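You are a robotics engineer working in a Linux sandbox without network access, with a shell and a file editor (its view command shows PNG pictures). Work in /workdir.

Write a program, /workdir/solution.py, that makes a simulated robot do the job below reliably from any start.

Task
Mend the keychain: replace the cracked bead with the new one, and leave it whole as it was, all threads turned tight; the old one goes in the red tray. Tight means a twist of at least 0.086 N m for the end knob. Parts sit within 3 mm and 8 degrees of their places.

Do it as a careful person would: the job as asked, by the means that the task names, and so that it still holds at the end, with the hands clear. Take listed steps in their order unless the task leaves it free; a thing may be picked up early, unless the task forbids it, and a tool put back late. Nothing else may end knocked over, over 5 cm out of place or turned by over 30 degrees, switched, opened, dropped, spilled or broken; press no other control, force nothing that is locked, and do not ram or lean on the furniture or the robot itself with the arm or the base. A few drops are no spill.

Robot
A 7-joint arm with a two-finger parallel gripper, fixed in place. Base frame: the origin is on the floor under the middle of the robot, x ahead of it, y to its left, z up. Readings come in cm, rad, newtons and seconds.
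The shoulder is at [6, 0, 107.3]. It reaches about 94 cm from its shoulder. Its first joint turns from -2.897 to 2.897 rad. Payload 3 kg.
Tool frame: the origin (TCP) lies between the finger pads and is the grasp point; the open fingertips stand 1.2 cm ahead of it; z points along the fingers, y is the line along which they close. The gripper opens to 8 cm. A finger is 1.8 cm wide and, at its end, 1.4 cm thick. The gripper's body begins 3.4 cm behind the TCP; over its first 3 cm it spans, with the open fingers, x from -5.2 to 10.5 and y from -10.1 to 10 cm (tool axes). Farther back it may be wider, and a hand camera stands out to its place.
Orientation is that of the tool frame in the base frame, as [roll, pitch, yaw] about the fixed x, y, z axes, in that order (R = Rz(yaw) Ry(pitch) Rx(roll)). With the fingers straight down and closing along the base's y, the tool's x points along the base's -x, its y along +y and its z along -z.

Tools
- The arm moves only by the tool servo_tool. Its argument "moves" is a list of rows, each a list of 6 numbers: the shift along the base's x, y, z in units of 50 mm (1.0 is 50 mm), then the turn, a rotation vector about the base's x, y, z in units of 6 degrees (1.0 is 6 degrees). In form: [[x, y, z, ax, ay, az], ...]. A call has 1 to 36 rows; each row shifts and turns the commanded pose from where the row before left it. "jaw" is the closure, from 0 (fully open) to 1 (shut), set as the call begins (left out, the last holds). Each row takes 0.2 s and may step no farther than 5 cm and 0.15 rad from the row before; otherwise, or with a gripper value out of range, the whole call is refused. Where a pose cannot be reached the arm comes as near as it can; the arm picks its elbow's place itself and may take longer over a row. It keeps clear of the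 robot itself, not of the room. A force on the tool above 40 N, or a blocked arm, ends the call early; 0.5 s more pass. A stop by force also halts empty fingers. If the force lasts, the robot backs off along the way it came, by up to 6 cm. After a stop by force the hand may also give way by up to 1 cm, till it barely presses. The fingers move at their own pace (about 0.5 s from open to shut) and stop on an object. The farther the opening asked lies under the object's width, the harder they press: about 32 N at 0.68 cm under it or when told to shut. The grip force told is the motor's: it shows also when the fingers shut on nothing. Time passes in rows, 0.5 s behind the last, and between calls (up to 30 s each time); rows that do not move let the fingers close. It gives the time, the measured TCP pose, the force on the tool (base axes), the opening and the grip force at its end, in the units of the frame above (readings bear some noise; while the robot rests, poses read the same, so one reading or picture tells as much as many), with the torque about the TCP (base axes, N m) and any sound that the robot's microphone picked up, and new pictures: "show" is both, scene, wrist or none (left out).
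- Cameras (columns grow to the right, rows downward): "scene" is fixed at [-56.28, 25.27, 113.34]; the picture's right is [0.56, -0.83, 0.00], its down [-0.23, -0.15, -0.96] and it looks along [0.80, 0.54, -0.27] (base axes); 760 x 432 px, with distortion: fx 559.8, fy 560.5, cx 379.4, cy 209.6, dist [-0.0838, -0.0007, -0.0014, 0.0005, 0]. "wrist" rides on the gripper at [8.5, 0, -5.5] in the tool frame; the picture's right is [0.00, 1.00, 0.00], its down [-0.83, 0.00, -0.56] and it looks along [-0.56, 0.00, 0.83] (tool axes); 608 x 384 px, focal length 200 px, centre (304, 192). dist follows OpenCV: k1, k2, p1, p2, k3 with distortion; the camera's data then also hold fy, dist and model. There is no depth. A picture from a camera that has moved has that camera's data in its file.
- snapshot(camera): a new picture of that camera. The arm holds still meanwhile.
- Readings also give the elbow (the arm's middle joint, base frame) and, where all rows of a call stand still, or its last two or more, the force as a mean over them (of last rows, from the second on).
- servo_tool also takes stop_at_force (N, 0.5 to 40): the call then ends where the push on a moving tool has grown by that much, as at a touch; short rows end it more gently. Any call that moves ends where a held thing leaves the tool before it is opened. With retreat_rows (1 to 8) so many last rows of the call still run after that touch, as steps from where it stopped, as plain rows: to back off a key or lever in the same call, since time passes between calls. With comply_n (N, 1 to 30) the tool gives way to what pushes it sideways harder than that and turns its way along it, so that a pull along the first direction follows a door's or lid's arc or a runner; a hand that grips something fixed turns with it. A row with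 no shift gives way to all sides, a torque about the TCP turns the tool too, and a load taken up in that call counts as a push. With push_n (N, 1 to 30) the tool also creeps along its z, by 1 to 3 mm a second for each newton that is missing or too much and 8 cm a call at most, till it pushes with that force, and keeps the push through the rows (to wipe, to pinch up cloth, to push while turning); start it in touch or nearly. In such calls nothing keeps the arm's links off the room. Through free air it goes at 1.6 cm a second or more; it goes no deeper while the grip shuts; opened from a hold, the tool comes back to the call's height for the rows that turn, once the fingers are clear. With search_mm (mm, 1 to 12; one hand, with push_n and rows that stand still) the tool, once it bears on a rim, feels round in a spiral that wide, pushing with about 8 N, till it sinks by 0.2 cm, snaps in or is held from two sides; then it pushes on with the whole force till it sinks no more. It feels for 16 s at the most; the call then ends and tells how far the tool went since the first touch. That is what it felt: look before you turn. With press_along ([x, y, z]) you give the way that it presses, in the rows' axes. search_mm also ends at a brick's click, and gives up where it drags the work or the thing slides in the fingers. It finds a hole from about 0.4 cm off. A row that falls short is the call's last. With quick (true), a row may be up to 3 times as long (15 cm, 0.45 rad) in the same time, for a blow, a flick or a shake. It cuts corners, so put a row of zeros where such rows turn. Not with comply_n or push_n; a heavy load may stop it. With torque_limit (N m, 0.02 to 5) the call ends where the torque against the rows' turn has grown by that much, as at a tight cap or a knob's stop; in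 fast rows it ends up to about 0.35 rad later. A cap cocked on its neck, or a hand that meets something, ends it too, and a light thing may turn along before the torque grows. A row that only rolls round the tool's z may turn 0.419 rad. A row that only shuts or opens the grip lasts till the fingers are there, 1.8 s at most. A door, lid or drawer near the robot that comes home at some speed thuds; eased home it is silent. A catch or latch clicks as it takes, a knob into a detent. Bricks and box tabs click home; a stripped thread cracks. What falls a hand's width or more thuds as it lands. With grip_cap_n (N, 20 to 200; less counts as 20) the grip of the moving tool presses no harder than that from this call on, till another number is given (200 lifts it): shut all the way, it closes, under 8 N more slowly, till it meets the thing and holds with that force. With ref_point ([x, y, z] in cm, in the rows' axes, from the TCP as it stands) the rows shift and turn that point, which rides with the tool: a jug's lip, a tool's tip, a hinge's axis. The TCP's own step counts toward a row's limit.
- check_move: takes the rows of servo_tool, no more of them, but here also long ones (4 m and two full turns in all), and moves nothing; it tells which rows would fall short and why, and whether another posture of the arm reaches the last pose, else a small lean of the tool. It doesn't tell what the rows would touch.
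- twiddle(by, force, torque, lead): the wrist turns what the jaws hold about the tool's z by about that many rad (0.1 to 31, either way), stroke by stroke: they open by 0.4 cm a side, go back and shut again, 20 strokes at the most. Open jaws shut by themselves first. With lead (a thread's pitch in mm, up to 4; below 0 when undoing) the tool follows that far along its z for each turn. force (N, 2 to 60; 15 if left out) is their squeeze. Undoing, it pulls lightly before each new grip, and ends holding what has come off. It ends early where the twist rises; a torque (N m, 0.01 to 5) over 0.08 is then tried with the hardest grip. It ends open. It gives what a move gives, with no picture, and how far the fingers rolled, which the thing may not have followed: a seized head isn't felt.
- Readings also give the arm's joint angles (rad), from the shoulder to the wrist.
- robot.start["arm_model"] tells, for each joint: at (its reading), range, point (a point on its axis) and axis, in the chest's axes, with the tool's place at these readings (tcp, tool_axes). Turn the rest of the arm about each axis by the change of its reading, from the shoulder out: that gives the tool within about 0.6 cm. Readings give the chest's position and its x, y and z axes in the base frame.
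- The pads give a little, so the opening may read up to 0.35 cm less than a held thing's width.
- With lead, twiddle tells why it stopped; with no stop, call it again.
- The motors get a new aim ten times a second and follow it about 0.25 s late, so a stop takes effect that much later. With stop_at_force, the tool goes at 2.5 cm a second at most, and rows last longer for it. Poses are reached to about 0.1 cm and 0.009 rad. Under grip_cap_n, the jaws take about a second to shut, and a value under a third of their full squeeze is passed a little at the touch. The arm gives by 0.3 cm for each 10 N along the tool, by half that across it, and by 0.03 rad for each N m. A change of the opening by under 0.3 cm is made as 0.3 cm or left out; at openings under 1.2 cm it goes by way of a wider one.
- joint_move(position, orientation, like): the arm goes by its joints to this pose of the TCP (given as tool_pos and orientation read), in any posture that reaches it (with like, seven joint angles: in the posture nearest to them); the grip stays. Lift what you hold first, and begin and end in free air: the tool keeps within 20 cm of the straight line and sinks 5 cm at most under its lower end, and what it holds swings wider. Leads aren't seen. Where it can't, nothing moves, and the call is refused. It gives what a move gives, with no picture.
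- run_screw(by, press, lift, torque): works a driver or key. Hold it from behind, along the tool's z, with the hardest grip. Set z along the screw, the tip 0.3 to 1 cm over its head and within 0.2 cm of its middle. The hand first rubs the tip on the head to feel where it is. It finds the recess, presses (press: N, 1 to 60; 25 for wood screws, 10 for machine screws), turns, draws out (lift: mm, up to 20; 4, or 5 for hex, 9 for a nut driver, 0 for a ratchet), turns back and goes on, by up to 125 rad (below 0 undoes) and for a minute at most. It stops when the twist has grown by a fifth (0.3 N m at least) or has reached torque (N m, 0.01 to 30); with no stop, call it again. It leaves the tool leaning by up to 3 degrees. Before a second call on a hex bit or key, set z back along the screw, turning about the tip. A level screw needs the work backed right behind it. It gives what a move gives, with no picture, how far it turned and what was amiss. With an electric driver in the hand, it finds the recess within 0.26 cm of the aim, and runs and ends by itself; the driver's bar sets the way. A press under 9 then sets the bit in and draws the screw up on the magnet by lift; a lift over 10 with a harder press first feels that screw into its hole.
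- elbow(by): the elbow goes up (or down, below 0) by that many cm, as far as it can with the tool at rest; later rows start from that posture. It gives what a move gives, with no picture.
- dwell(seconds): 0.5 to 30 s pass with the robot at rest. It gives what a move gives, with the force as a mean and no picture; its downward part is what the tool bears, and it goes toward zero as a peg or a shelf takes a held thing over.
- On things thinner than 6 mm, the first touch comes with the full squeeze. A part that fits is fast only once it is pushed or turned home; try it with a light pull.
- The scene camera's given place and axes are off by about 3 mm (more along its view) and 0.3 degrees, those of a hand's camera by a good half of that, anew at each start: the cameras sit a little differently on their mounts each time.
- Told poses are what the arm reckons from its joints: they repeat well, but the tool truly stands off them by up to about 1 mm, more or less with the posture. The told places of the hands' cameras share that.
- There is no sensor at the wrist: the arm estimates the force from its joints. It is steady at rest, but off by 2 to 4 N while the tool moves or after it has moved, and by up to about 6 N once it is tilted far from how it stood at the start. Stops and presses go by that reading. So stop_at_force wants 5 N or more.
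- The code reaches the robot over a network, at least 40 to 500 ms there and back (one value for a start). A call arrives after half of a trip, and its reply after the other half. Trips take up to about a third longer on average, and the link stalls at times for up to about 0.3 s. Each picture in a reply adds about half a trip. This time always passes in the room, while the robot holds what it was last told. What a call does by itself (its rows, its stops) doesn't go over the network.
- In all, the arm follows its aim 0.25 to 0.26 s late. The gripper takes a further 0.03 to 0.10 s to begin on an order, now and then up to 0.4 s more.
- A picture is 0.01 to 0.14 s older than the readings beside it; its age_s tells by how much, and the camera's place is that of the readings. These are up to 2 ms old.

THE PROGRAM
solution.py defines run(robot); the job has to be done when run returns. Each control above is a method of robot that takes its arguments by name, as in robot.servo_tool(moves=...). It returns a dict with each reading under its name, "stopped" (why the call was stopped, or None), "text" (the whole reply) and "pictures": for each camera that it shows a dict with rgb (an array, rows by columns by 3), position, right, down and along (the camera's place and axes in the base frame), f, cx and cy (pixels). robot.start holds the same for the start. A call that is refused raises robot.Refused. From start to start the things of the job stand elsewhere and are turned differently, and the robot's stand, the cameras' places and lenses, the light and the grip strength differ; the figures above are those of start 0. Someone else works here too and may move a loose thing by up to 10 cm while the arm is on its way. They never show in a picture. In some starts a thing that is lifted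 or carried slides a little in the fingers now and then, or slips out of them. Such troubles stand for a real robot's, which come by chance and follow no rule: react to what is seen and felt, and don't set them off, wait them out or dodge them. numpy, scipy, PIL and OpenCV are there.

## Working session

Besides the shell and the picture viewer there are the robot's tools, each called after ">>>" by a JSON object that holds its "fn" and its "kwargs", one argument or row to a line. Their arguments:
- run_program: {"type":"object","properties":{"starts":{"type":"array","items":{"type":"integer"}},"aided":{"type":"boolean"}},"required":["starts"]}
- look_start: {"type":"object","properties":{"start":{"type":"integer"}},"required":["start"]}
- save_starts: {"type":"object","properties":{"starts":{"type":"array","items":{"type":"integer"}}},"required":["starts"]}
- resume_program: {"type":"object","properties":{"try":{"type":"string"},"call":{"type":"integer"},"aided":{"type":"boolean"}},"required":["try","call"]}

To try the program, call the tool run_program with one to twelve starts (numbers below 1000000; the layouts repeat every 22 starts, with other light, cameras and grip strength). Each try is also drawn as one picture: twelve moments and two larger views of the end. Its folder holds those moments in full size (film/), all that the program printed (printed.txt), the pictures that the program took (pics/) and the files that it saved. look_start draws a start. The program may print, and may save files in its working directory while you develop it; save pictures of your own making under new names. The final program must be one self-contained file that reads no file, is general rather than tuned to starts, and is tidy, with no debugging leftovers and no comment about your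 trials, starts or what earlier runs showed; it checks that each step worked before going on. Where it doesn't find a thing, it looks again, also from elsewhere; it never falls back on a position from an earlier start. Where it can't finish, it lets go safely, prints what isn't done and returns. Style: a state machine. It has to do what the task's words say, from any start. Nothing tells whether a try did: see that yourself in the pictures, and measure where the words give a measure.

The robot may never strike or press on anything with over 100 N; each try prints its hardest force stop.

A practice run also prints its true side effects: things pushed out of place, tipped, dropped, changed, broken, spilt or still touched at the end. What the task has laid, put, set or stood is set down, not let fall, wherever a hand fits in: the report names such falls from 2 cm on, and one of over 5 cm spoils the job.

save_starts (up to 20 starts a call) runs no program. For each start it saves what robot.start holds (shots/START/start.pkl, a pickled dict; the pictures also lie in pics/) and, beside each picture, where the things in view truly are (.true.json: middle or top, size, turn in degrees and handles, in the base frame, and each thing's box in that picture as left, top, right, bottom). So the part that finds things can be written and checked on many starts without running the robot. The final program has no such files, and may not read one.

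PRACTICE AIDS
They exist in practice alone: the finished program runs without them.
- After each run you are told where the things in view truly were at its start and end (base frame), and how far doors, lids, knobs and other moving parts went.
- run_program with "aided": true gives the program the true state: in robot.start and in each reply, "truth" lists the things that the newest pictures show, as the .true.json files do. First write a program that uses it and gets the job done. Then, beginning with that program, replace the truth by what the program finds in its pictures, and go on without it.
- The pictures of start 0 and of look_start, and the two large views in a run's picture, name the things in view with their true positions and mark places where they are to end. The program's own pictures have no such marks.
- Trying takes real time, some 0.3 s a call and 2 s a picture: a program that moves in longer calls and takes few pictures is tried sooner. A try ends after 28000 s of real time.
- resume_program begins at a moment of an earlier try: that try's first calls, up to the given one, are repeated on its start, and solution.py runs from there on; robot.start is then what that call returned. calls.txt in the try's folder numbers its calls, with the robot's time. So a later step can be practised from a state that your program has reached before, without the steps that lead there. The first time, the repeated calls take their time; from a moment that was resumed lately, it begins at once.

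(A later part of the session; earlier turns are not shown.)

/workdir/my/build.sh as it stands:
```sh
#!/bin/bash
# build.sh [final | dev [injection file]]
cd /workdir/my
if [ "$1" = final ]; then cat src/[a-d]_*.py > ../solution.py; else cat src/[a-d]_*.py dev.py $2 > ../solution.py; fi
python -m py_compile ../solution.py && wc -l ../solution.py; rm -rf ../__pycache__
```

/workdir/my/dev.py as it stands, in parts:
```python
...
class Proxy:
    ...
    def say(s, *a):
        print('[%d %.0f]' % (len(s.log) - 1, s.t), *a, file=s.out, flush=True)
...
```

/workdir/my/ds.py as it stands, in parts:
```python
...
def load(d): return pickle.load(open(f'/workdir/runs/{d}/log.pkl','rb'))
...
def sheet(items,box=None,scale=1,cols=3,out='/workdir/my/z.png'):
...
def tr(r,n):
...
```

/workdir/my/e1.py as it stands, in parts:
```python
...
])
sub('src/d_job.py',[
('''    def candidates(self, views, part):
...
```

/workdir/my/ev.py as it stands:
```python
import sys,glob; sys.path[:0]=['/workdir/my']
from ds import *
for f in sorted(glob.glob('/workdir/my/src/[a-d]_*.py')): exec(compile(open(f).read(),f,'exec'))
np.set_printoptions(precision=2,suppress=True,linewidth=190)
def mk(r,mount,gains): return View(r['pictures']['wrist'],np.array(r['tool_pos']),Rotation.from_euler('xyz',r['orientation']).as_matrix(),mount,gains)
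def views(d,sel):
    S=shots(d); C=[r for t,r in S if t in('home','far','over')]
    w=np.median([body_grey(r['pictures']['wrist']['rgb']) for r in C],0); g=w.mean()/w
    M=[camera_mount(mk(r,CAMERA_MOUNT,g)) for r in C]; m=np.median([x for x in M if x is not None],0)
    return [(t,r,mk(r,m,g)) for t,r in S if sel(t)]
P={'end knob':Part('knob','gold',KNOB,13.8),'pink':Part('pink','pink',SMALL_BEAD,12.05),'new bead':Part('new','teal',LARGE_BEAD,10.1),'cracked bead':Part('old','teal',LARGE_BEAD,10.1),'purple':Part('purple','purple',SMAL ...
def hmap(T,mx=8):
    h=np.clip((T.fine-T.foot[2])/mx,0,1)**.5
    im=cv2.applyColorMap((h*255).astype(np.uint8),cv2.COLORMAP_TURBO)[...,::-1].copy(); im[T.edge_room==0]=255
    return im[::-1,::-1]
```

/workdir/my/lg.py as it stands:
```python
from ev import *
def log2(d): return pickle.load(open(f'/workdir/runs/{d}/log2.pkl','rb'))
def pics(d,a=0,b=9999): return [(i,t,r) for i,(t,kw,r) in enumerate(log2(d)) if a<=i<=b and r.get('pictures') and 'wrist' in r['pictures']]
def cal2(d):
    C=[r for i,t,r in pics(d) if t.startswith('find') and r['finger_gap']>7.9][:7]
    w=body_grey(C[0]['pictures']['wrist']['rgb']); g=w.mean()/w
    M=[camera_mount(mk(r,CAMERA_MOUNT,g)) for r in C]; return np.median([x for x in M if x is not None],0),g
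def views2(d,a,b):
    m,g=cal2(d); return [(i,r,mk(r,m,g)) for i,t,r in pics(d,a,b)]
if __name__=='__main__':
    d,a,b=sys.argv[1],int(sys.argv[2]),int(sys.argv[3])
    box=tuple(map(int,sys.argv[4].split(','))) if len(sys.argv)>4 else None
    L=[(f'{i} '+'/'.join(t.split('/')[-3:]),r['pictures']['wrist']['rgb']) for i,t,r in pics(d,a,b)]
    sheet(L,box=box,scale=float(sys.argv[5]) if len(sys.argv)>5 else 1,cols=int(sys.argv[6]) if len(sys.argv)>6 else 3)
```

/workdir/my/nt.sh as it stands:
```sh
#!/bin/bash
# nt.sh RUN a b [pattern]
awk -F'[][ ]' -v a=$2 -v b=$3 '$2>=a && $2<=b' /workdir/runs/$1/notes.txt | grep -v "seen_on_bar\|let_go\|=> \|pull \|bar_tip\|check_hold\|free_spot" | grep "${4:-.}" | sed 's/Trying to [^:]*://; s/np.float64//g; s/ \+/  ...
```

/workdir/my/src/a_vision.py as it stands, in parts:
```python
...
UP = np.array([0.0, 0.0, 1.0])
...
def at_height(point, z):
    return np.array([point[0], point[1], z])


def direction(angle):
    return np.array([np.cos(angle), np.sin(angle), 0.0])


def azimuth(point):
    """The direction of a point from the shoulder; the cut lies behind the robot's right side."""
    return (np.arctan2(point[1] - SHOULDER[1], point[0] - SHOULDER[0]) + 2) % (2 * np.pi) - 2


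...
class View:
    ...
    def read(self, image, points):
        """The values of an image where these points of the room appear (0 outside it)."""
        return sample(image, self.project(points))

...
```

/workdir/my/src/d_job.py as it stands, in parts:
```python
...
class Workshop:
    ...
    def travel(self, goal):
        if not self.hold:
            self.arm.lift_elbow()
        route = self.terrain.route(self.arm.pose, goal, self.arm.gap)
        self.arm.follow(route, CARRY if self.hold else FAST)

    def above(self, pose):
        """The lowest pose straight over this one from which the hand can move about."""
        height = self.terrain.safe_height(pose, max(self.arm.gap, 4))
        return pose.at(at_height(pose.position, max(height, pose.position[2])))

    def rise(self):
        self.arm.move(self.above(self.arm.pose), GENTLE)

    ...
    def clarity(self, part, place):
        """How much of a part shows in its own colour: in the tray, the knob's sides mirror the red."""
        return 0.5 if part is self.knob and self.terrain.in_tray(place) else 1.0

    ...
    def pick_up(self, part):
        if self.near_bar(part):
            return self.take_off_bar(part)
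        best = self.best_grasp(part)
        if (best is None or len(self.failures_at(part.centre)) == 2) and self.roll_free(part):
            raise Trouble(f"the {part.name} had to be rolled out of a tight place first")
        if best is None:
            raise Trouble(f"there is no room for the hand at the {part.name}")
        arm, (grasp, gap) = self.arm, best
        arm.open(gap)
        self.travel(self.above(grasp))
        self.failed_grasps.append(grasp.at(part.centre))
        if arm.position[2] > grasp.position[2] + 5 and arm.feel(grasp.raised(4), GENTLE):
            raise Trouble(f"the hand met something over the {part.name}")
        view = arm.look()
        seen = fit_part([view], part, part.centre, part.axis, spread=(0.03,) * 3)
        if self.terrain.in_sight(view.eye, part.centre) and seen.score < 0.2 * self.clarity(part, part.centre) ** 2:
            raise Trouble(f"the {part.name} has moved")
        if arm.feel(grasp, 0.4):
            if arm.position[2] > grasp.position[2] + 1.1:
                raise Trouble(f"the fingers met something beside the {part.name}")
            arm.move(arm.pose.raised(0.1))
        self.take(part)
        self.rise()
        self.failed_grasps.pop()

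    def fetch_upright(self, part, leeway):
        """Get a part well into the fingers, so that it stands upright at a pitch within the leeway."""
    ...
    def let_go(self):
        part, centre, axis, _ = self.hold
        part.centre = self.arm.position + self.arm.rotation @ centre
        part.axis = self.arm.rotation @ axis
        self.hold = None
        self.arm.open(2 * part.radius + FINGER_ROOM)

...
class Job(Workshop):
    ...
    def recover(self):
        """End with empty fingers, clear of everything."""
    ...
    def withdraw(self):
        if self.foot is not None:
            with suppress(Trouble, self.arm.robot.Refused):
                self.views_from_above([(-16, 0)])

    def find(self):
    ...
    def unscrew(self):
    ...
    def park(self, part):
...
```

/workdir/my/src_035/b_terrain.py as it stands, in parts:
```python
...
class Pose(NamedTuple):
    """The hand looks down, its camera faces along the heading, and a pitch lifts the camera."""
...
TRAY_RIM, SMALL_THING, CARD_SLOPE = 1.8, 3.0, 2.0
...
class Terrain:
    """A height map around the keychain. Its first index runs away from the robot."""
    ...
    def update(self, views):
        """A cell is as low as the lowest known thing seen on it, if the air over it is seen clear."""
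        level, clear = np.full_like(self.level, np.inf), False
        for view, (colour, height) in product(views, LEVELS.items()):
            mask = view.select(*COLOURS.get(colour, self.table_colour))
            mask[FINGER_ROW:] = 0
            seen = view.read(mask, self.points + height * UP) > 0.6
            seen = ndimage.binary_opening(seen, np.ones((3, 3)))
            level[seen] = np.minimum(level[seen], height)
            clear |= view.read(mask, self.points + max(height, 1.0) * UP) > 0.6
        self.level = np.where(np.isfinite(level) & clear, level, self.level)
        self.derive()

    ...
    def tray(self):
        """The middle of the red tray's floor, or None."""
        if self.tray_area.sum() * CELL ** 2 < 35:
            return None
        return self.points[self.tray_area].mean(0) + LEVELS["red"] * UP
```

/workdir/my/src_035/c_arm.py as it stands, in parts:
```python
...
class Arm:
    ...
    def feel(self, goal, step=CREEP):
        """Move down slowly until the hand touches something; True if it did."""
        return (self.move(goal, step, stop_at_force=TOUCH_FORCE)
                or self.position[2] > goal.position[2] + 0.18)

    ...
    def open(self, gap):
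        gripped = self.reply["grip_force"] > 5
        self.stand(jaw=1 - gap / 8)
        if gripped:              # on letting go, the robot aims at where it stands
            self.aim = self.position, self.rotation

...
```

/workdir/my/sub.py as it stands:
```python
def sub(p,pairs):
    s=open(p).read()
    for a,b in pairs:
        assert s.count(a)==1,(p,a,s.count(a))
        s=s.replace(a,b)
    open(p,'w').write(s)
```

```bash
cd /workdir/my; python - <<'E'
from sub import sub
sub('src/d_job.py',[('0.2 * self.clarity(part, part.centre) ** 2','0.2 * self.clarity(part, part.centre)')])
E
cat > inj_k.py <<'E'
def inject(px, job):
    rng = np.random.default_rng(int(abs(px.start['tool_pos'][0]) * 100) + 3)
    def run():
        job.find(); job.unscrew()
        for k in range(4):
            for _ in range(5):
                if job.hold: break
                try: job.fetch_upright(job.knob, 0.03)
                except Trouble as t: print('T', t); job.recover()
            else: break
            try:
                T = job.terrain; P = T.points[ndimage.binary_erosion(T.tray_area, iterations=2)]; p = P[rng.integers(len(P))]
                pose = Pose(p + rng.uniform(3.6, 5) * UP, azimuth(p), rng.choice([0, -0.3, 0.5]))
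                job.travel(job.above(pose)); job.arm.feel(pose, 0.5); px.say('INJECT', T.frame @ (p - T.tray())); job.let_go(); job.rise()
                if k % 2: job.knob.centre = job.foot + np.array([0, 9.]) @ T.frame + UP
            except Trouble as t: print('T', t); job.recover()
        else:
            try: job.park(job.knob)
            except Trouble as t: print('T', t); job.recover()
        job.withdraw(); print('end %d' % k)
    job.run = run
E
./build.sh dev inj_k.py
```

```text
1578 ../solution.py
```

>>> {"fn": "run_program", "kwargs": {
  "starts": [45,58,33],
  "aided": true
}}

```text
start 45: the program ran to its end; ended at 530 s after 243 calls; force stops 0; side effects: none; picture: runs/036_start45/film.png
truly, at the start (base frame, cm): small bead middle [2.0, 66.5, 79.5], turned 0.0 degrees; small bead middle [2.0, 66.5, 81.2], turned 0.0 degrees; spacer bead middle [2.0, 66.5, 82.5], turned 0.0 degrees; new bead middle [-11.9, 63.2, 75.7], turned 33.0 degrees; small bead middle [2.0, 66.5, 86.0], turned 0.0 degrees; end knob middle [2.0, 66.5, 87.8], turned 0.0 degrees; cracked bead middle [2.0, 66.5, 84.1], turned 0.0 degrees; red tray top [21.0, 65.5, 74.4], turned 0.0 degrees
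truly, at the end (base frame, cm): small bead middle [2.0, 66.5, 79.5], turned 3.0 degrees; small bead middle [2.0, 66.5, 81.2], turned 3.0 degrees; spacer bead middle [2.0, 66.5, 82.5], turned 3.0 degrees; new bead middle [-11.9, 63.2, 75.7], turned 33.0 degrees; small bead middle [2.0, 66.5, 86.0], turned 3.0 degrees; end knob middle [25.0, 69.4, 75.4], turned -175.0 degrees; cracked bead middle [2.0, 66.5, 84.1], turned 3.0 degrees; red tray top [21.1, 66.0, 74.4], turned 1.0 degrees; keychain bar middle [2.0, 66.5, 81.3], turned 3.0 degrees; large bead middle [-14.8, 67.8, 75.7], turned 33.0 degrees; scrap tray middle [21.1, 66.0, 74.9], turned 1.0 degrees; bead peg board middle [-20.1, 61.1, 74.7], turned 33.0 degrees
5 troubles; end 1

start 58: the program ran to its end; ended at 511 s after 287 calls; force stops 0; side effects: none; picture: runs/036_start58/film.png
truly, at the start (base frame, cm): small bead middle [7.0, 71.5, 79.5], turned 0.0 degrees; small bead middle [7.0, 71.5, 81.2], turned 0.0 degrees; spacer bead middle [7.0, 71.5, 82.5], turned 0.0 degrees; new bead middle [-5.6, 59.2, 75.7], turned 4.0 degrees; small bead middle [7.0, 71.5, 86.0], turned 0.0 degrees; end knob middle [7.0, 71.5, 87.8], turned 0.0 degrees; cracked bead middle [7.0, 71.5, 84.1], turned 0.0 degrees; red tray top [26.0, 70.5, 74.4], turned 0.0 degrees; large bead middle [-5.9, 64.6, 75.7], turned 4.0 degrees; bead peg board middle [-13.9, 61.4, 74.7], turned 4.0 degrees; keychain bar middle [7.0, 71.5, 81.3], turned 0.0 degrees
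truly, at the end (base frame, cm): small bead middle [7.0, 71.5, 79.5], turned 2.0 degrees; small bead middle [7.0, 71.5, 81.2], turned 2.0 degrees; spacer bead middle [7.0, 71.5, 82.5], turned 2.0 degrees; new bead middle [-5.6, 59.2, 75.7], turned 4.0 degrees; small bead middle [7.0, 71.5, 86.0], turned 2.0 degrees; end knob middle [23.8, 74.2, 75.3], turned 124.0 degrees; cracked bead middle [7.0, 71.5, 84.1], turned 2.0 degrees; red tray top [26.4, 71.1, 74.4], turned -1.0 degrees; keychain bar middle [7.0, 71.5, 81.3], turned 3.0 degrees; large bead middle [-5.9, 64.6, 75.7], turned 4.0 degrees; bead peg board middle [-13.9, 61.4, 74.7], turned 4.0 degrees; scrap tray middle [26.4, 71.1, 74.9], turned -1.0 degrees; leaflet middle [14.3, 92.0, 87.3], turned 2.0 degrees
7 troubles; end 3

start 33: the program ran to its end; ended at 428 s after 232 calls; force stops 0; side effects: none; picture: runs/036_start33/film.png
truly, at the start (base frame, cm): small bead middle [48.4, 45.6, 79.5], turned -45.0 degrees; small bead middle [48.4, 45.6, 81.2], turned -45.0 degrees; spacer bead middle [48.4, 45.6, 82.5], turned -45.0 degrees; new bead middle [38.7, 57.8, 75.7], turned -22.0 degrees; small bead middle [48.4, 45.6, 86.0], turned -45.0 degrees; end knob middle [48.4, 45.6, 87.8], turned -45.0 degrees; cracked bead middle [48.4, 45.6, 84.1], turned -45.0 degrees; red tray top [44.6, 37.7, 74.4], turned -41.0 degrees
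truly, at the end (base frame, cm): small bead middle [48.4, 45.7, 79.5], turned -43.0 degrees; small bead middle [48.4, 45.6, 81.2], turned -43.0 degrees; spacer bead middle [48.4, 45.6, 82.5], turned -43.0 degrees; new bead middle [38.7, 57.8, 75.7], turned -22.0 degrees; small bead middle [48.4, 45.7, 86.0], turned -42.0 degrees; end knob middle [47.7, 38.2, 75.3], turned -33.0 degrees; cracked bead middle [48.4, 45.7, 84.1], turned -42.0 degrees; red tray top [44.6, 38.0, 74.4], turned -38.0 degrees; keychain bar middle [48.4, 45.6, 81.3], turned -42.0 degrees; scrap tray middle [44.6, 38.0, 74.9], turned -38.0 degrees; large bead middle [40.8, 62.8, 75.7], turned -22.0 degrees; bead peg board middle [32.2, 63.4, 74.7], turned -22.0 degrees
5 troubles; end 1
```

```bash
cd /workdir/my; for r in 45 58 33; do echo == $r; ./nt.sh 036_start$r 100 999 . 150; done
```

```text
== 45
[111 215] INJECT [-1.72 -2.13]
[131 261] end knob at [23.57 64.21 77.38] -> [24.36 68.98 75.45] tilt 0 | err [0.06 0.08 0.05] tilt 90 yaw -176.0
[131 261] BG [ 0.01 -0.1 0.64] turn 0.40 pitch -0.16 gap 3.3 room 11.1
[138 276] >> T the fingers missed the end knob
[149 304] end knob at [24.36 68.98 75.45] -> [24.36 69.22 75.4 ] tilt 0 | err [-0.04 0.12 -0. ] tilt 90 yaw -176.0
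[149 304] BG [ 0.2 -0.29 0.62] turn 0.85 pitch -0.08 gap 3.3 room 11.4
[156 320] >> T the fingers missed the end knob
[167 348] end knob at [24.36 69.22 75.4 ] -> [24.36 69.44 75.5 ] tilt 0 | err [-0.14 0.04 0.1 ] tilt 90 yaw -174.0
[167 348] BG [0. 0. 0.65] turn -0.05 pitch 0.00 gap 3.3 room 10.8
[173 366] roll_free [-0.5 -0.87 0. ]((2.60759824630076), (-0.001000015639080476))
[173 366] >> T the end knob had to be rolled out of a tight place first
[192 405] survey (False,)
[201 431] end knob at [25.35 69.42 75.59] -> [24.94 69.28 75.44] tilt 0 | err [-0.06 0.08 0.04] tilt 90 yaw -174.0
[201 431] BG [-0.19 -0.38 0.57] turn 2.95 pitch 0.64 gap 3.3 room 7.1
[205 441] >> T the fingers met something beside the end knob
[225 482] survey (False,)
[233 506] end knob at [25.35 69.42 75.59] -> [25.02 69.33 75.43] tilt 0 | err [0.02 0.03 0.03] tilt 90 yaw -174.0
[233 506] BG [-0.38 -0.55 0.39] turn 2.80 pitch 0.64 gap 3.3 room 5.8
[238 518] >> T the fingers met something beside the end knob
[243 530] >> end 1
== 58
[112 172] >> T the arm fell short of its aim
[132 209] end knob at [15.91 63.35 75.01] -> [15.89 63.38 74.89] tilt 0 | err [-0.01 -0.02 -0.01] tilt 0 yaw -149.0
[132 209] BG [0. 0. 0.4] turn 1.75 pitch 0.00 gap 3.3 room 4.2
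[138 221] take end knob [-0.02 0. 0.37] [-0. 0. -1.] gap 1.87
[140 228] >> T the arm fell short of its aim
[161 266] end knob at [21.86 61.36 74.88] -> [21.85 61.31 74.87] tilt 0 | err [-0.05 0.01 -0.03] tilt 0 yaw 134.0
[161 266] BG [0. 0. 0.4] turn 1.75 pitch 0.00 gap 3.3 room 11.0
[167 277] take end knob [0.03 0. 0.39] [ 0. 0. -1.] gap 1.87
[170 284] INJECT [2.03 3.34]
[182 306] end knob at [23.61 74.4 77.53] -> [22.56 73.88 75.42] tilt 0 | err [ 0.06 0.08 -0.08] tilt 40 yaw 107.0
[182 306] BG [ 0.21 -0.28 0.62] turn 0.85 pitch -0.08 gap 3.3 room 4.9
[189 319] >> T the fingers missed the end knob
[200 339] end knob at [22.56 73.88 75.42] -> [23.51 74.43 75.28] tilt 0 | err [ 0.01 0.03 -0.02] tilt 0 yaw 121.0
[200 339] BG [-0.06 -0.09 0.64] turn 2.80 pitch 0.16 gap 3.3 room 5.6
[206 354] >> T the fingers met something beside the end knob
[218 376] end knob at [23.51 74.43 75.28] -> [23.55 74.3 76.46] tilt 45 | err [ 0.15 -0.2 1.16] tilt 0 yaw 121.0
[218 376] BG [-0.01 0.05 0.6 ] turn 0.40 pitch 0.08 gap 3.3 room 5.4
[222 385] >> T the end knob has moved
[234 408] end knob at [23.55 74.3 76.46] -> [23.42 74.63 75.25] tilt 0 | err [ 0.02 0.13 -0.05] tilt 0 yaw 121.0
[234 408] BG [-0.19 -0.3 0.62] turn 2.80 pitch 0.08 gap 3.3 room 6.1
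[240 421] roll_free [ 0.5 -0.87 0. ]((0.542599246337798), (0.001000021731919746))
[240 421] >> T the end knob had to be rolled out of a tight place first
[259 451] survey (False,)
[276 488] end knob at [26.81 71.45 74.35] -> [23.79 74.21 75.32] tilt 0 | err [-0.01 0.01 0.02] tilt 0 yaw 121.0
[276 488] BG [0. 0. 0.65] turn 0.85 pitch 0.00 gap 3.3 room 5.4
[282 502] >> T the fingers missed the end knob
[287 511] >> end 3
== 33
[112 174] INJECT [ 0.87 -1.38]
[132 218] end knob at [46.5 37.8 79.55] -> [48.3 37.25 75.29] tilt 0 | err [-0.1 0.05 -0.01] tilt 0 yaw -36.0
[132 218] BG [ 0.29 -0.11 0.6 ] turn 2.05 pitch -0.48 gap 3.3 room 1.6
[139 236] >> T the fingers met something beside the end knob
[151 260] end knob at [48.3 37.25 75.29] -> [48.09 37.29 76.51] tilt 0 | err [-0.31 -0.01 1.21] tilt 0 yaw -35.0
[151 260] BG [0. 0. 0.51] turn 1.45 pitch 0.00 gap 3.3 room 2.2
[157 274] >> T the fingers missed the end knob
[169 299] end knob at [48.09 37.29 76.51] -> [48.28 37.32 75.33] tilt 0 | err [-0.02 0.02 0.03] tilt 0 yaw -36.0
[169 299] BG [ 0.15 -0.08 0.51] turn 1.90 pitch -0.32 gap 3.3 room 1.6
[175 314] roll_free [-0.71 0.71 0. ]((0.8185846903482915), (-0.005000006341264656))
[175 314] >> T the end knob had to be rolled out of a tight place first
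[194 343] survey (False,)
[203 366] end knob at [47.63 38.19 76.17] -> [47.6 38.38 75.31] tilt 0 | err [0. 0.08 0.01] tilt 0 yaw -36.0
[203 366] BG [ 0.04 -0.06 0.44] turn 1.45 pitch -0.16 gap 3.3 room 1.9
[208 376] >> T the fingers met something beside the end knob
[219 399] end knob at [47.6 38.38 75.31] -> [47.7 38.21 75.33] tilt 0 | err [-0.1 0.01 0.03] tilt 0 yaw -32.0
[219 399] BG [ 0.26 -0.14 0.58] turn 1.91 pitch -0.48 gap 3.3 room 1.6
[226 416] >> T the fingers met something beside the end knob
[232 428] >> end 1
```

```bash
cd /workdir/my; cat > t40.py <<'E'
from lg import *
it=[]
for d,rng in (('036_start45',[(132,138),(150,156),(202,205)]),('036_start58',[(183,189),(201,206),(277,282)]),('036_start33',[(133,139),(152,157),(204,208)])):
    L=log2(d)
    for a,b in rng:
        for i in range(a,b+1):
            t,kw,r=L[i]
            if r.get('pictures'): it.append((f'{d[4:]} {i}',r['pictures']['wrist']['rgb']))
            if i>=b-2: print(d[4:],i,t.split('/')[-2:],r['tool_pos'],r['finger_gap'],(r['stopped'] or '')[:30])
    del L
sheet(it,box=(184,90,424,300),cols=5)
E
python t40.py
```

```text
start45 136 ['feel', 'move'] [24.39, 68.96, 77.17] 3.28 stopped in row 9: the force on
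start45 137 ['pick_up', 'move'] [24.33, 68.84, 77.2] 3.28 
start45 138 ['grip', 'grip'] [24.4, 68.9, 77.59] 0.0 
start45 154 ['feel', 'move'] [24.58, 68.99, 77.12] 3.31 stopped in row 9: the force on
start45 155 ['pick_up', 'move'] [24.58, 68.98, 77.23] 3.31 
start45 156 ['grip', 'grip'] [24.65, 69.03, 77.53] 0.0 
start45 203 ['pick_up', 'travel'] [24.84, 68.97, 79.99] 3.31 
start45 204 ['pick_up', 'look'] [24.82, 68.98, 79.95] 3.31 
start45 205 ['feel', 'move'] [24.86, 69.02, 77.31] 3.31 stopped in row 9: the force on
start58 187 ['feel', 'move'] [22.83, 73.64, 77.06] 3.24 stopped in row 9: the force on
start58 188 ['pick_up', 'move'] [22.82, 73.64, 77.18] 3.24 
start58 189 ['grip', 'grip'] [22.84, 73.63, 77.37] 0.0 
start58 204 ['pick_up', 'travel'] [23.59, 74.55, 79.69] 3.24 
start58 205 ['pick_up', 'look'] [23.59, 74.55, 79.69] 3.24 
start58 206 ['feel', 'move'] [23.54, 74.5, 77.14] 3.24 stopped in row 9: the force on
start58 280 ['feel', 'move'] [23.81, 74.2, 77.01] 3.28 stopped in row 9: the force on
start58 281 ['pick_up', 'move'] [23.79, 74.22, 77.14] 3.28 
start58 282 ['grip', 'grip'] [23.83, 74.25, 77.36] 0.0 
start33 137 ['feel', 'move'] [48.68, 37.28, 79.89] 3.29 
start33 138 ['pick_up', 'look'] [48.67, 37.28, 79.9] 3.29 
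start33 139 ['feel', 'move'] [48.68, 37.26, 77.33] 3.29 stopped in row 9: the force on
start33 155 ['pick_up', 'look'] [48.12, 37.34, 79.73] 3.34 
start33 156 ['feel', 'move'] [48.06, 37.33, 77.02] 3.34 
start33 157 ['grip', 'grip'] [48.13, 37.39, 77.41] 0.0 
start33 206 ['feel', 'move'] [47.66, 38.28, 79.69] 3.3 
start33 207 ['pick_up', 'look'] [47.67, 38.26, 79.7] 3.3 
start33 208 ['feel', 'move'] [47.66, 38.32, 77.15] 3.29 stopped in row 9: the force on
```

View /workdir/my/z.png

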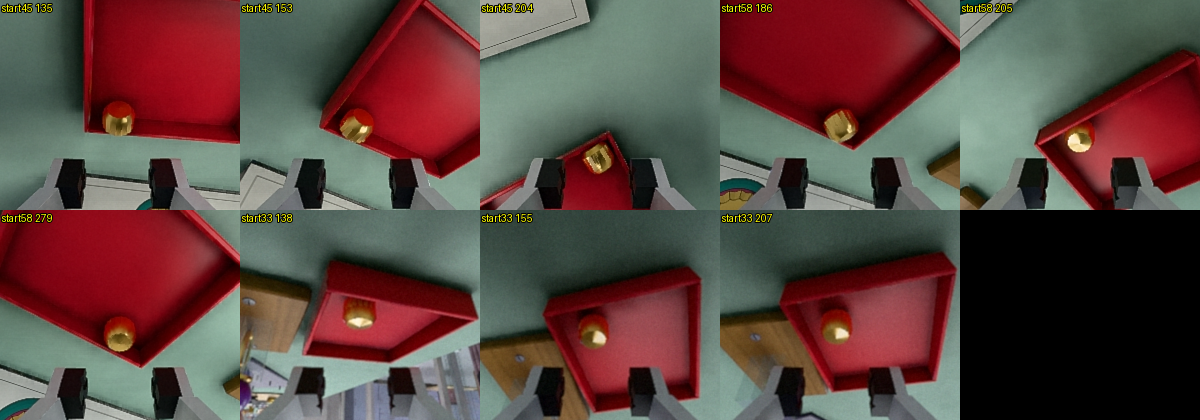

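```bash
cd /workdir/my; cat > t41.py <<'E'
from lg import *
import lg
out=[]
for d in sys.argv[1:]:
    L=log2(d); lg.log2=lambda d_:L
    m,g=cal2(d); PIC=pics(d)
    bar=[tr(r,'keychain bar') for i,t,r in PIC if tr(r,'keychain bar')][0]; foot=at_height(bar['centre'],74.0)
    G=[];cur=[]
    for i,t,r in PIC+[(1e9,'',None)]:
        k=t.split('/')[-2] if '/' in t else ''
        if cur and (k!=cur[-1][3] or i-cur[-1][0]>3 or len(cur)==4):
            if len(cur)>=3: G.append(cur)
            cur=[]
        if k in('examine','views_from_above'): cur.append((i,t,r,k))
    out.append((d,foot,m,g,[[(i,t,{k_:r[k_] for k_ in('pictures','tool_pos','orientation','truth') if k_ in r},k) for i,t,r,k in c] for c in G[:9]]))
    pickle.dump(out[-1],open(f'/tmp/tray_{d}.pkl','wb')); out=[]
    lg.log2=log2; del L,PIC,G
E
python t41.py 036_start45; python t41.py 036_start58; python t41.py 036_start33; python t41.py 035_start50;  python t41.py 033_start57; cat > t42.py <<'E'
from ev import *
it=[]
for f in sorted(glob.glob('/tmp/tray_*.pkl')):
    d,foot,m,g,G=pickle.load(open(f,'rb')); T=None; o=[]
    for n,c in enumerate(G):
        V=[mk(r,m,g) for i,t,r,k in c]
        if c[0][3]=='views_from_above': T=Terrain(foot,V[-1])
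        T.update(V)
        t=[tr(r,'scrap tray') for i,_,r,k in c if tr(r,'scrap tray')]
        if not t: continue
        t=t[-1]
        if not o: print(d,t['size'],t['centre'])
        A=T.tray_area; ax=direction(np.radians(t['yaw'])); Q=(T.points[A]-t['centre'])@np.array([ax,np.cross(UP,ax)]).T; h=np.array(t['size'][:2])/2
        o.append(np.r_[Q.max(0)-h,-Q.min(0)-h]); print('  ',c[0][0],c[0][3][:4],o[-1])
        if n in(0,2,4):
            a=hmap(T,3); a[A[::-1,::-1]]//=2; y,x=np.argwhere(A[::-1,::-1]).mean(0).astype(int); it.append((f'{d[4:]} {c[0][0]}',a[y-18:y+18,x-18:x+18]))
sheet(it,scale=5,cols=6)
E
python t42.py
```

```text
033_start57 [11.0, 9.0, 1.8] [64.7, 42.1, 74.9]
   13 view [ 0.52  0.22 -0.43 -0.46]
   119 exam [ 2.42  1.16 -0.33  0.68]
   145 exam [ 2.22 -0.08 -0.28  1.23]
   153 exam [2.12 0.51 0.86 1.03]
   168 exam [ 1.84  0.1  -0.15 -0.29]
   195 exam [ 2.16  1.22 -0.28  0.11]
   212 exam [2.13 1.29 0.17 0.99]
   228 exam [ 2.11  1.04 -0.25  0.98]
   255 view [ 0.33  0.19 -0.19 -0.27]
035_start50 [11.0, 9.0, 1.8] [61.2, 38.5, 74.9]
   13 view [ 0.47  0.4   0.01 -0.42]
   118 exam [1.57 0.74 0.22 1.91]
   146 exam [1.8  0.58 0.17 1.02]
   176 exam [ 0.76 -0.06  2.64  0.97]
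   185 exam [ 0.32 -0.06  2.64  1.32]
   208 exam [0.94 0.49 0.77 0.54]
   227 exam [0.94 0.49 0.77 0.54]
   255 exam [0.94 1.34 0.6  0.54]
   283 exam [0.94 1.34 0.6  0.54]
036_start33 [11.0, 9.0, 1.8] [44.6, 37.7, 74.9]
   13 view [-0.45  0.52 -0.37 -0.71]
   117 exam [ 0.32  2.07  0.36 -0.41]
   126 exam [-0.11  2.07  1.86 -0.37]
   145 exam [-0.09  1.94  1.72 -0.5 ]
   162 exam [-0.13  1.8   1.36 -0.47]
   188 view [-0.42  0.26 -0.32 -0.46]
   196 exam [ 0.08  2.2   1.68 -0.41]
   213 exam [ 0.3   2.33  2.2  -0.3 ]
036_start45 [11.0, 9.0, 1.8] [21.0, 65.5, 74.9]
   12 view [ 0.29  0.44 -0.38 -0.53]
   116 exam [ 0.17  0.17  1.08 -0.38]
   125 exam [ 0.15 -0.29  1.04 -0.42]
   143 exam [-0.   -0.42  2.14  1.43]
   161 exam [-0.06 -0.34  2.14  1.61]
   186 view [ 0.13  0.47 -0.32 -0.63]
   194 exam [ 0.15 -0.45  1.47  1.26]
   219 view [ 0.03  0.37 -0.26 -0.66]
   227 exam [ 0.05 -0.52  1.68  1.05]
036_start58 [11.0, 9.0, 1.8] [26.0, 70.5, 74.9]
   13 view [ 0.53  0.29 -0.94 -0.66]
   125 exam [ 0.99  1.3  -0.44 -0.66]
   153 exam [ 2.55  2.79  0.49 -0.66]
   175 exam [ 0.03 -0.34  0.06 -0.06]
   194 exam [ 0.31 -0.35 -0.78  0.88]
   212 exam [ 0.41 -0.55 -0.39 -0.42]
   227 exam [ 0.41 -0.55  0.11 -0.92]
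   253 view [ 0.11 -0.25 -0.58 -0.71]
   261 exam [-0.39  0.25  0.4  -0.71]
```

```bash
cd /workdir/my; python - <<'E'
from sub import sub
sub('src/b_terrain.py',[
('''            seen = view.read(mask, self.points + height * UP) > 0.6
''','''            heights = (0, TRAY_RIM) if colour == "red" else (height,)      # the tray's walls hide the table
            seen = np.all([view.read(mask, self.points + z * UP) > 0.6 for z in heights], axis=0)
'''),])
E
python t42.py
```

```text
033_start57 [11.0, 9.0, 1.8] [64.7, 42.1, 74.9]
   13 view [-0.42 -0.48 -0.63 -0.51]
   119 exam [-0.42 -0.48 -0.53 -0.41]
   145 exam [-0.42 -0.38 -0.53 -0.41]
   153 exam [-0.22 -0.38 -0.48 -0.36]
   168 exam [-0.15 -0.4  -0.55 -0.29]
   195 exam [-0.37 -0.3  -0.45 -0.35]
   212 exam [-0.4  -0.33 -0.35 -0.25]
   228 exam [-0.29 -0.28 -0.4  -0.19]
   255 view [-0.48 -0.32 -0.46 -0.51]
035_start50 [11.0, 9.0, 1.8] [61.2, 38.5, 74.9]
   13 view [-0.58 -0.47 -0.33 -0.47]
   118 exam [-0.58 -0.36 -0.33 -0.42]
   146 exam [-0.58 -0.36 -0.33 -0.42]
   176 exam [-0.34 -0.43 -0.4  -0.34]
   185 exam [-0.34 -0.43 -0.4  -0.34]
   208 exam [-0.34 -0.43 -0.4  -0.29]
   227 exam [-0.34 -0.43 -0.4  -0.29]
   255 exam [-0.34 -0.43 -0.4  -0.29]
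   283 exam [-0.34 -0.43 -0.4  -0.29]
036_start33 [11.0, 9.0, 1.8] [44.6, 37.7, 74.9]
   13 view [-0.55 -0.48 -0.78 -0.71]
   117 exam [-0.61 -0.47 -0.64 -0.72]
   126 exam [-0.61 -0.47 -0.64 -0.72]
   145 exam [-0.56 -0.53 -0.57 -0.5 ]
   162 exam [-0.61 -0.37 -0.62 -0.47]
   188 view [-0.52 -0.27 -0.69 -0.46]
   196 exam [-0.44 -0.27 -0.69 -0.46]
   213 exam [-0.35  0.14 -0.24 -0.46]
036_start45 [11.0, 9.0, 1.8] [21.0, 65.5, 74.9]
   12 view [-0.68 -0.62 -0.53 -0.56]
   116 exam [-0.75 -0.42 -0.48 -0.46]
   125 exam [-0.38 -0.42 -0.48 -0.46]
   143 exam [-0.46 -0.51 -0.38 -0.26]
   161 exam [-0.56 -0.83 -0.31  0.  ]
   186 view [-0.87 -0.57 -0.82 -0.78]
   194 exam [-0.44 -0.53 -0.82 -0.72]
   219 view [-0.97 -0.65 -0.72 -0.69]
   227 exam [-0.52 -0.63 -0.72 -0.64]
036_start58 [11.0, 9.0, 1.8] [26.0, 70.5, 74.9]
   13 view [-0.48 -0.7  -0.94 -0.66]
   125 exam [-0.48 -0.7  -0.48 -0.66]
   153 exam [-0.48 -0.7  -0.48 -0.66]
   175 exam [-0.48 -0.8  -0.46 -0.56]
   194 exam [-0.69 -0.85 -0.78 -0.12]
   212 exam [-0.59 -0.55 -0.89 -0.42]
   227 exam [-0.59 -0.55 -0.89 -0.92]
   253 view [-0.89 -0.76 -1.08 -0.71]
   261 exam [-0.89 -0.76 -0.59 -0.71]
```

View /workdir/my/z.png

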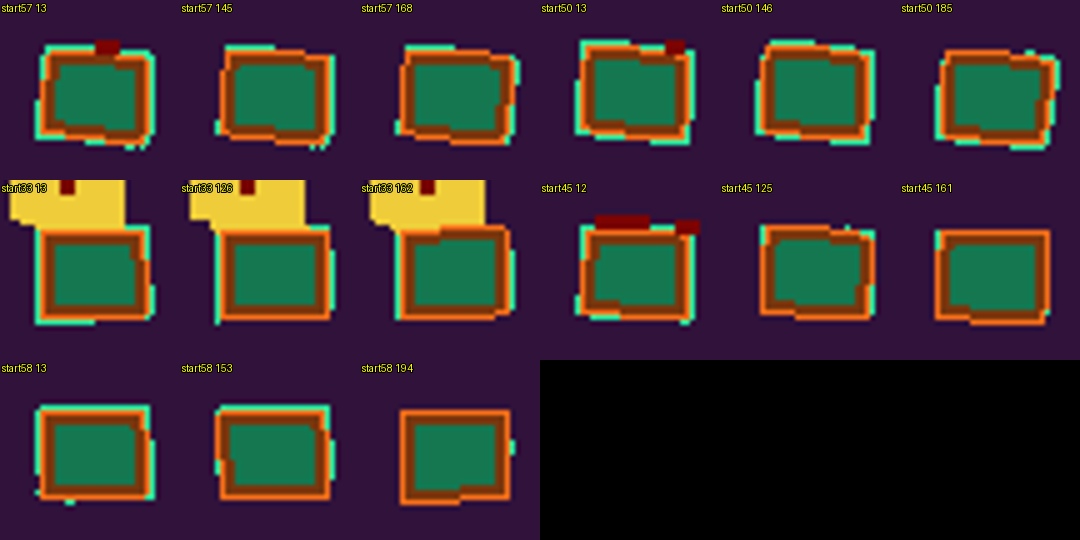

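```bash
cd /workdir/my; cat > t43.py <<'E'
from lg import *
for d in sys.argv[1:]:
    L=log2(d)
    for i,(t,kw,r) in enumerate(L):
        if 'roll_free' in t and ('feel' in t or 'push_n' in kw or 'rise' in t): print(d[4:],i,t.split('/')[-2:],r['tool_pos'],r['contact_force'],(r['stopped'] or '')[:60], r['text'].split('\n')[-1][:100] if 'push_n' in kw else '')
    del L
E
python t43.py 036_start45; python t43.py 036_start58; python t43.py 036_start33; python t43.py 034_start57
```

```text
start45 171 ['feel', 'move'] [24.61, 69.86, 77.51] [-0.5, 1.8, 0.3] stopped in row 7: the force on the tool changed by as much a 
start45 172 ['pick_up', 'roll_free'] [23.39, 67.57, 77.63] [2.3, 3.3, 6.8]  chest axes: [[1.0, 0.0, 0.0], [0.0, 1.0, 0.0002], [0.0, -0.0002, 1.0]]
start45 173 ['rise', 'move'] [23.28, 67.52, 79.4] [-0.4, 2.1, -2.0]  
start58 238 ['feel', 'move'] [23.15, 75.08, 77.4] [2.1, 0.2, 1.1] stopped in row 8: the force on the tool changed by as much a 
start58 239 ['pick_up', 'roll_free'] [24.34, 72.94, 77.36] [-1.2, 4.0, 5.6]  chest axes: [[1.0, 0.0, 0.0001], [0.0, 1.0, 0.0001], [-0.0001, -0.0001, 1.0]]
start58 240 ['rise', 'move'] [24.35, 72.89, 79.46] [0.8, 0.2, -2.3]  
start33 173 ['feel', 'move'] [48.66, 36.92, 77.41] [-0.2, 0.7, 1.6] stopped in row 8: the force on the tool changed by as much a 
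start33 174 ['pick_up', 'roll_free'] [46.8, 38.73, 77.41] [0.5, -2.7, 5.1]  chest axes: [[1.0, 0.0, 0.0001], [0.0, 1.0, 0.0001], [-0.0001, -0.0001, 1.0]]
start33 175 ['rise', 'move'] [46.77, 38.72, 85.12] [0.4, 0.7, -0.8]  
start57 24 ['feel', 'move'] [63.67, 47.17, 77.64] [0.2, 0.0, 2.5] stopped in row 7: the force on the tool changed by as much a 
start57 25 ['roll_free'] [62.33, 44.88, 77.61] [-0.7, -1.0, 2.9]  chest axes: [[1.0, 0.0, 0.0], [0.0, 1.0, 0.0], [0.0, 0.0, 1.0]]
start57 26 ['rise', 'move'] [62.34, 44.9, 79.66] [1.6, 0.2, 2.9]  
start57 68 ['feel', 'move'] [63.33, 46.03, 77.54] [-0.6, 0.6, 2.3] stopped in row 7: the force on the tool changed by as much a 
start57 69 ['pick_up', 'roll_free'] [61.94, 43.85, 77.62] [-1.3, -1.3, 5.9]  chest axes: [[1.0, 0.0, 0.0001], [0.0, 1.0, 0.0001], [-0.0001, -0.0001, 1.0]]
start57 70 ['rise', 'move'] [61.99, 43.78, 79.56] [1.5, 0.7, 2.4]  
```

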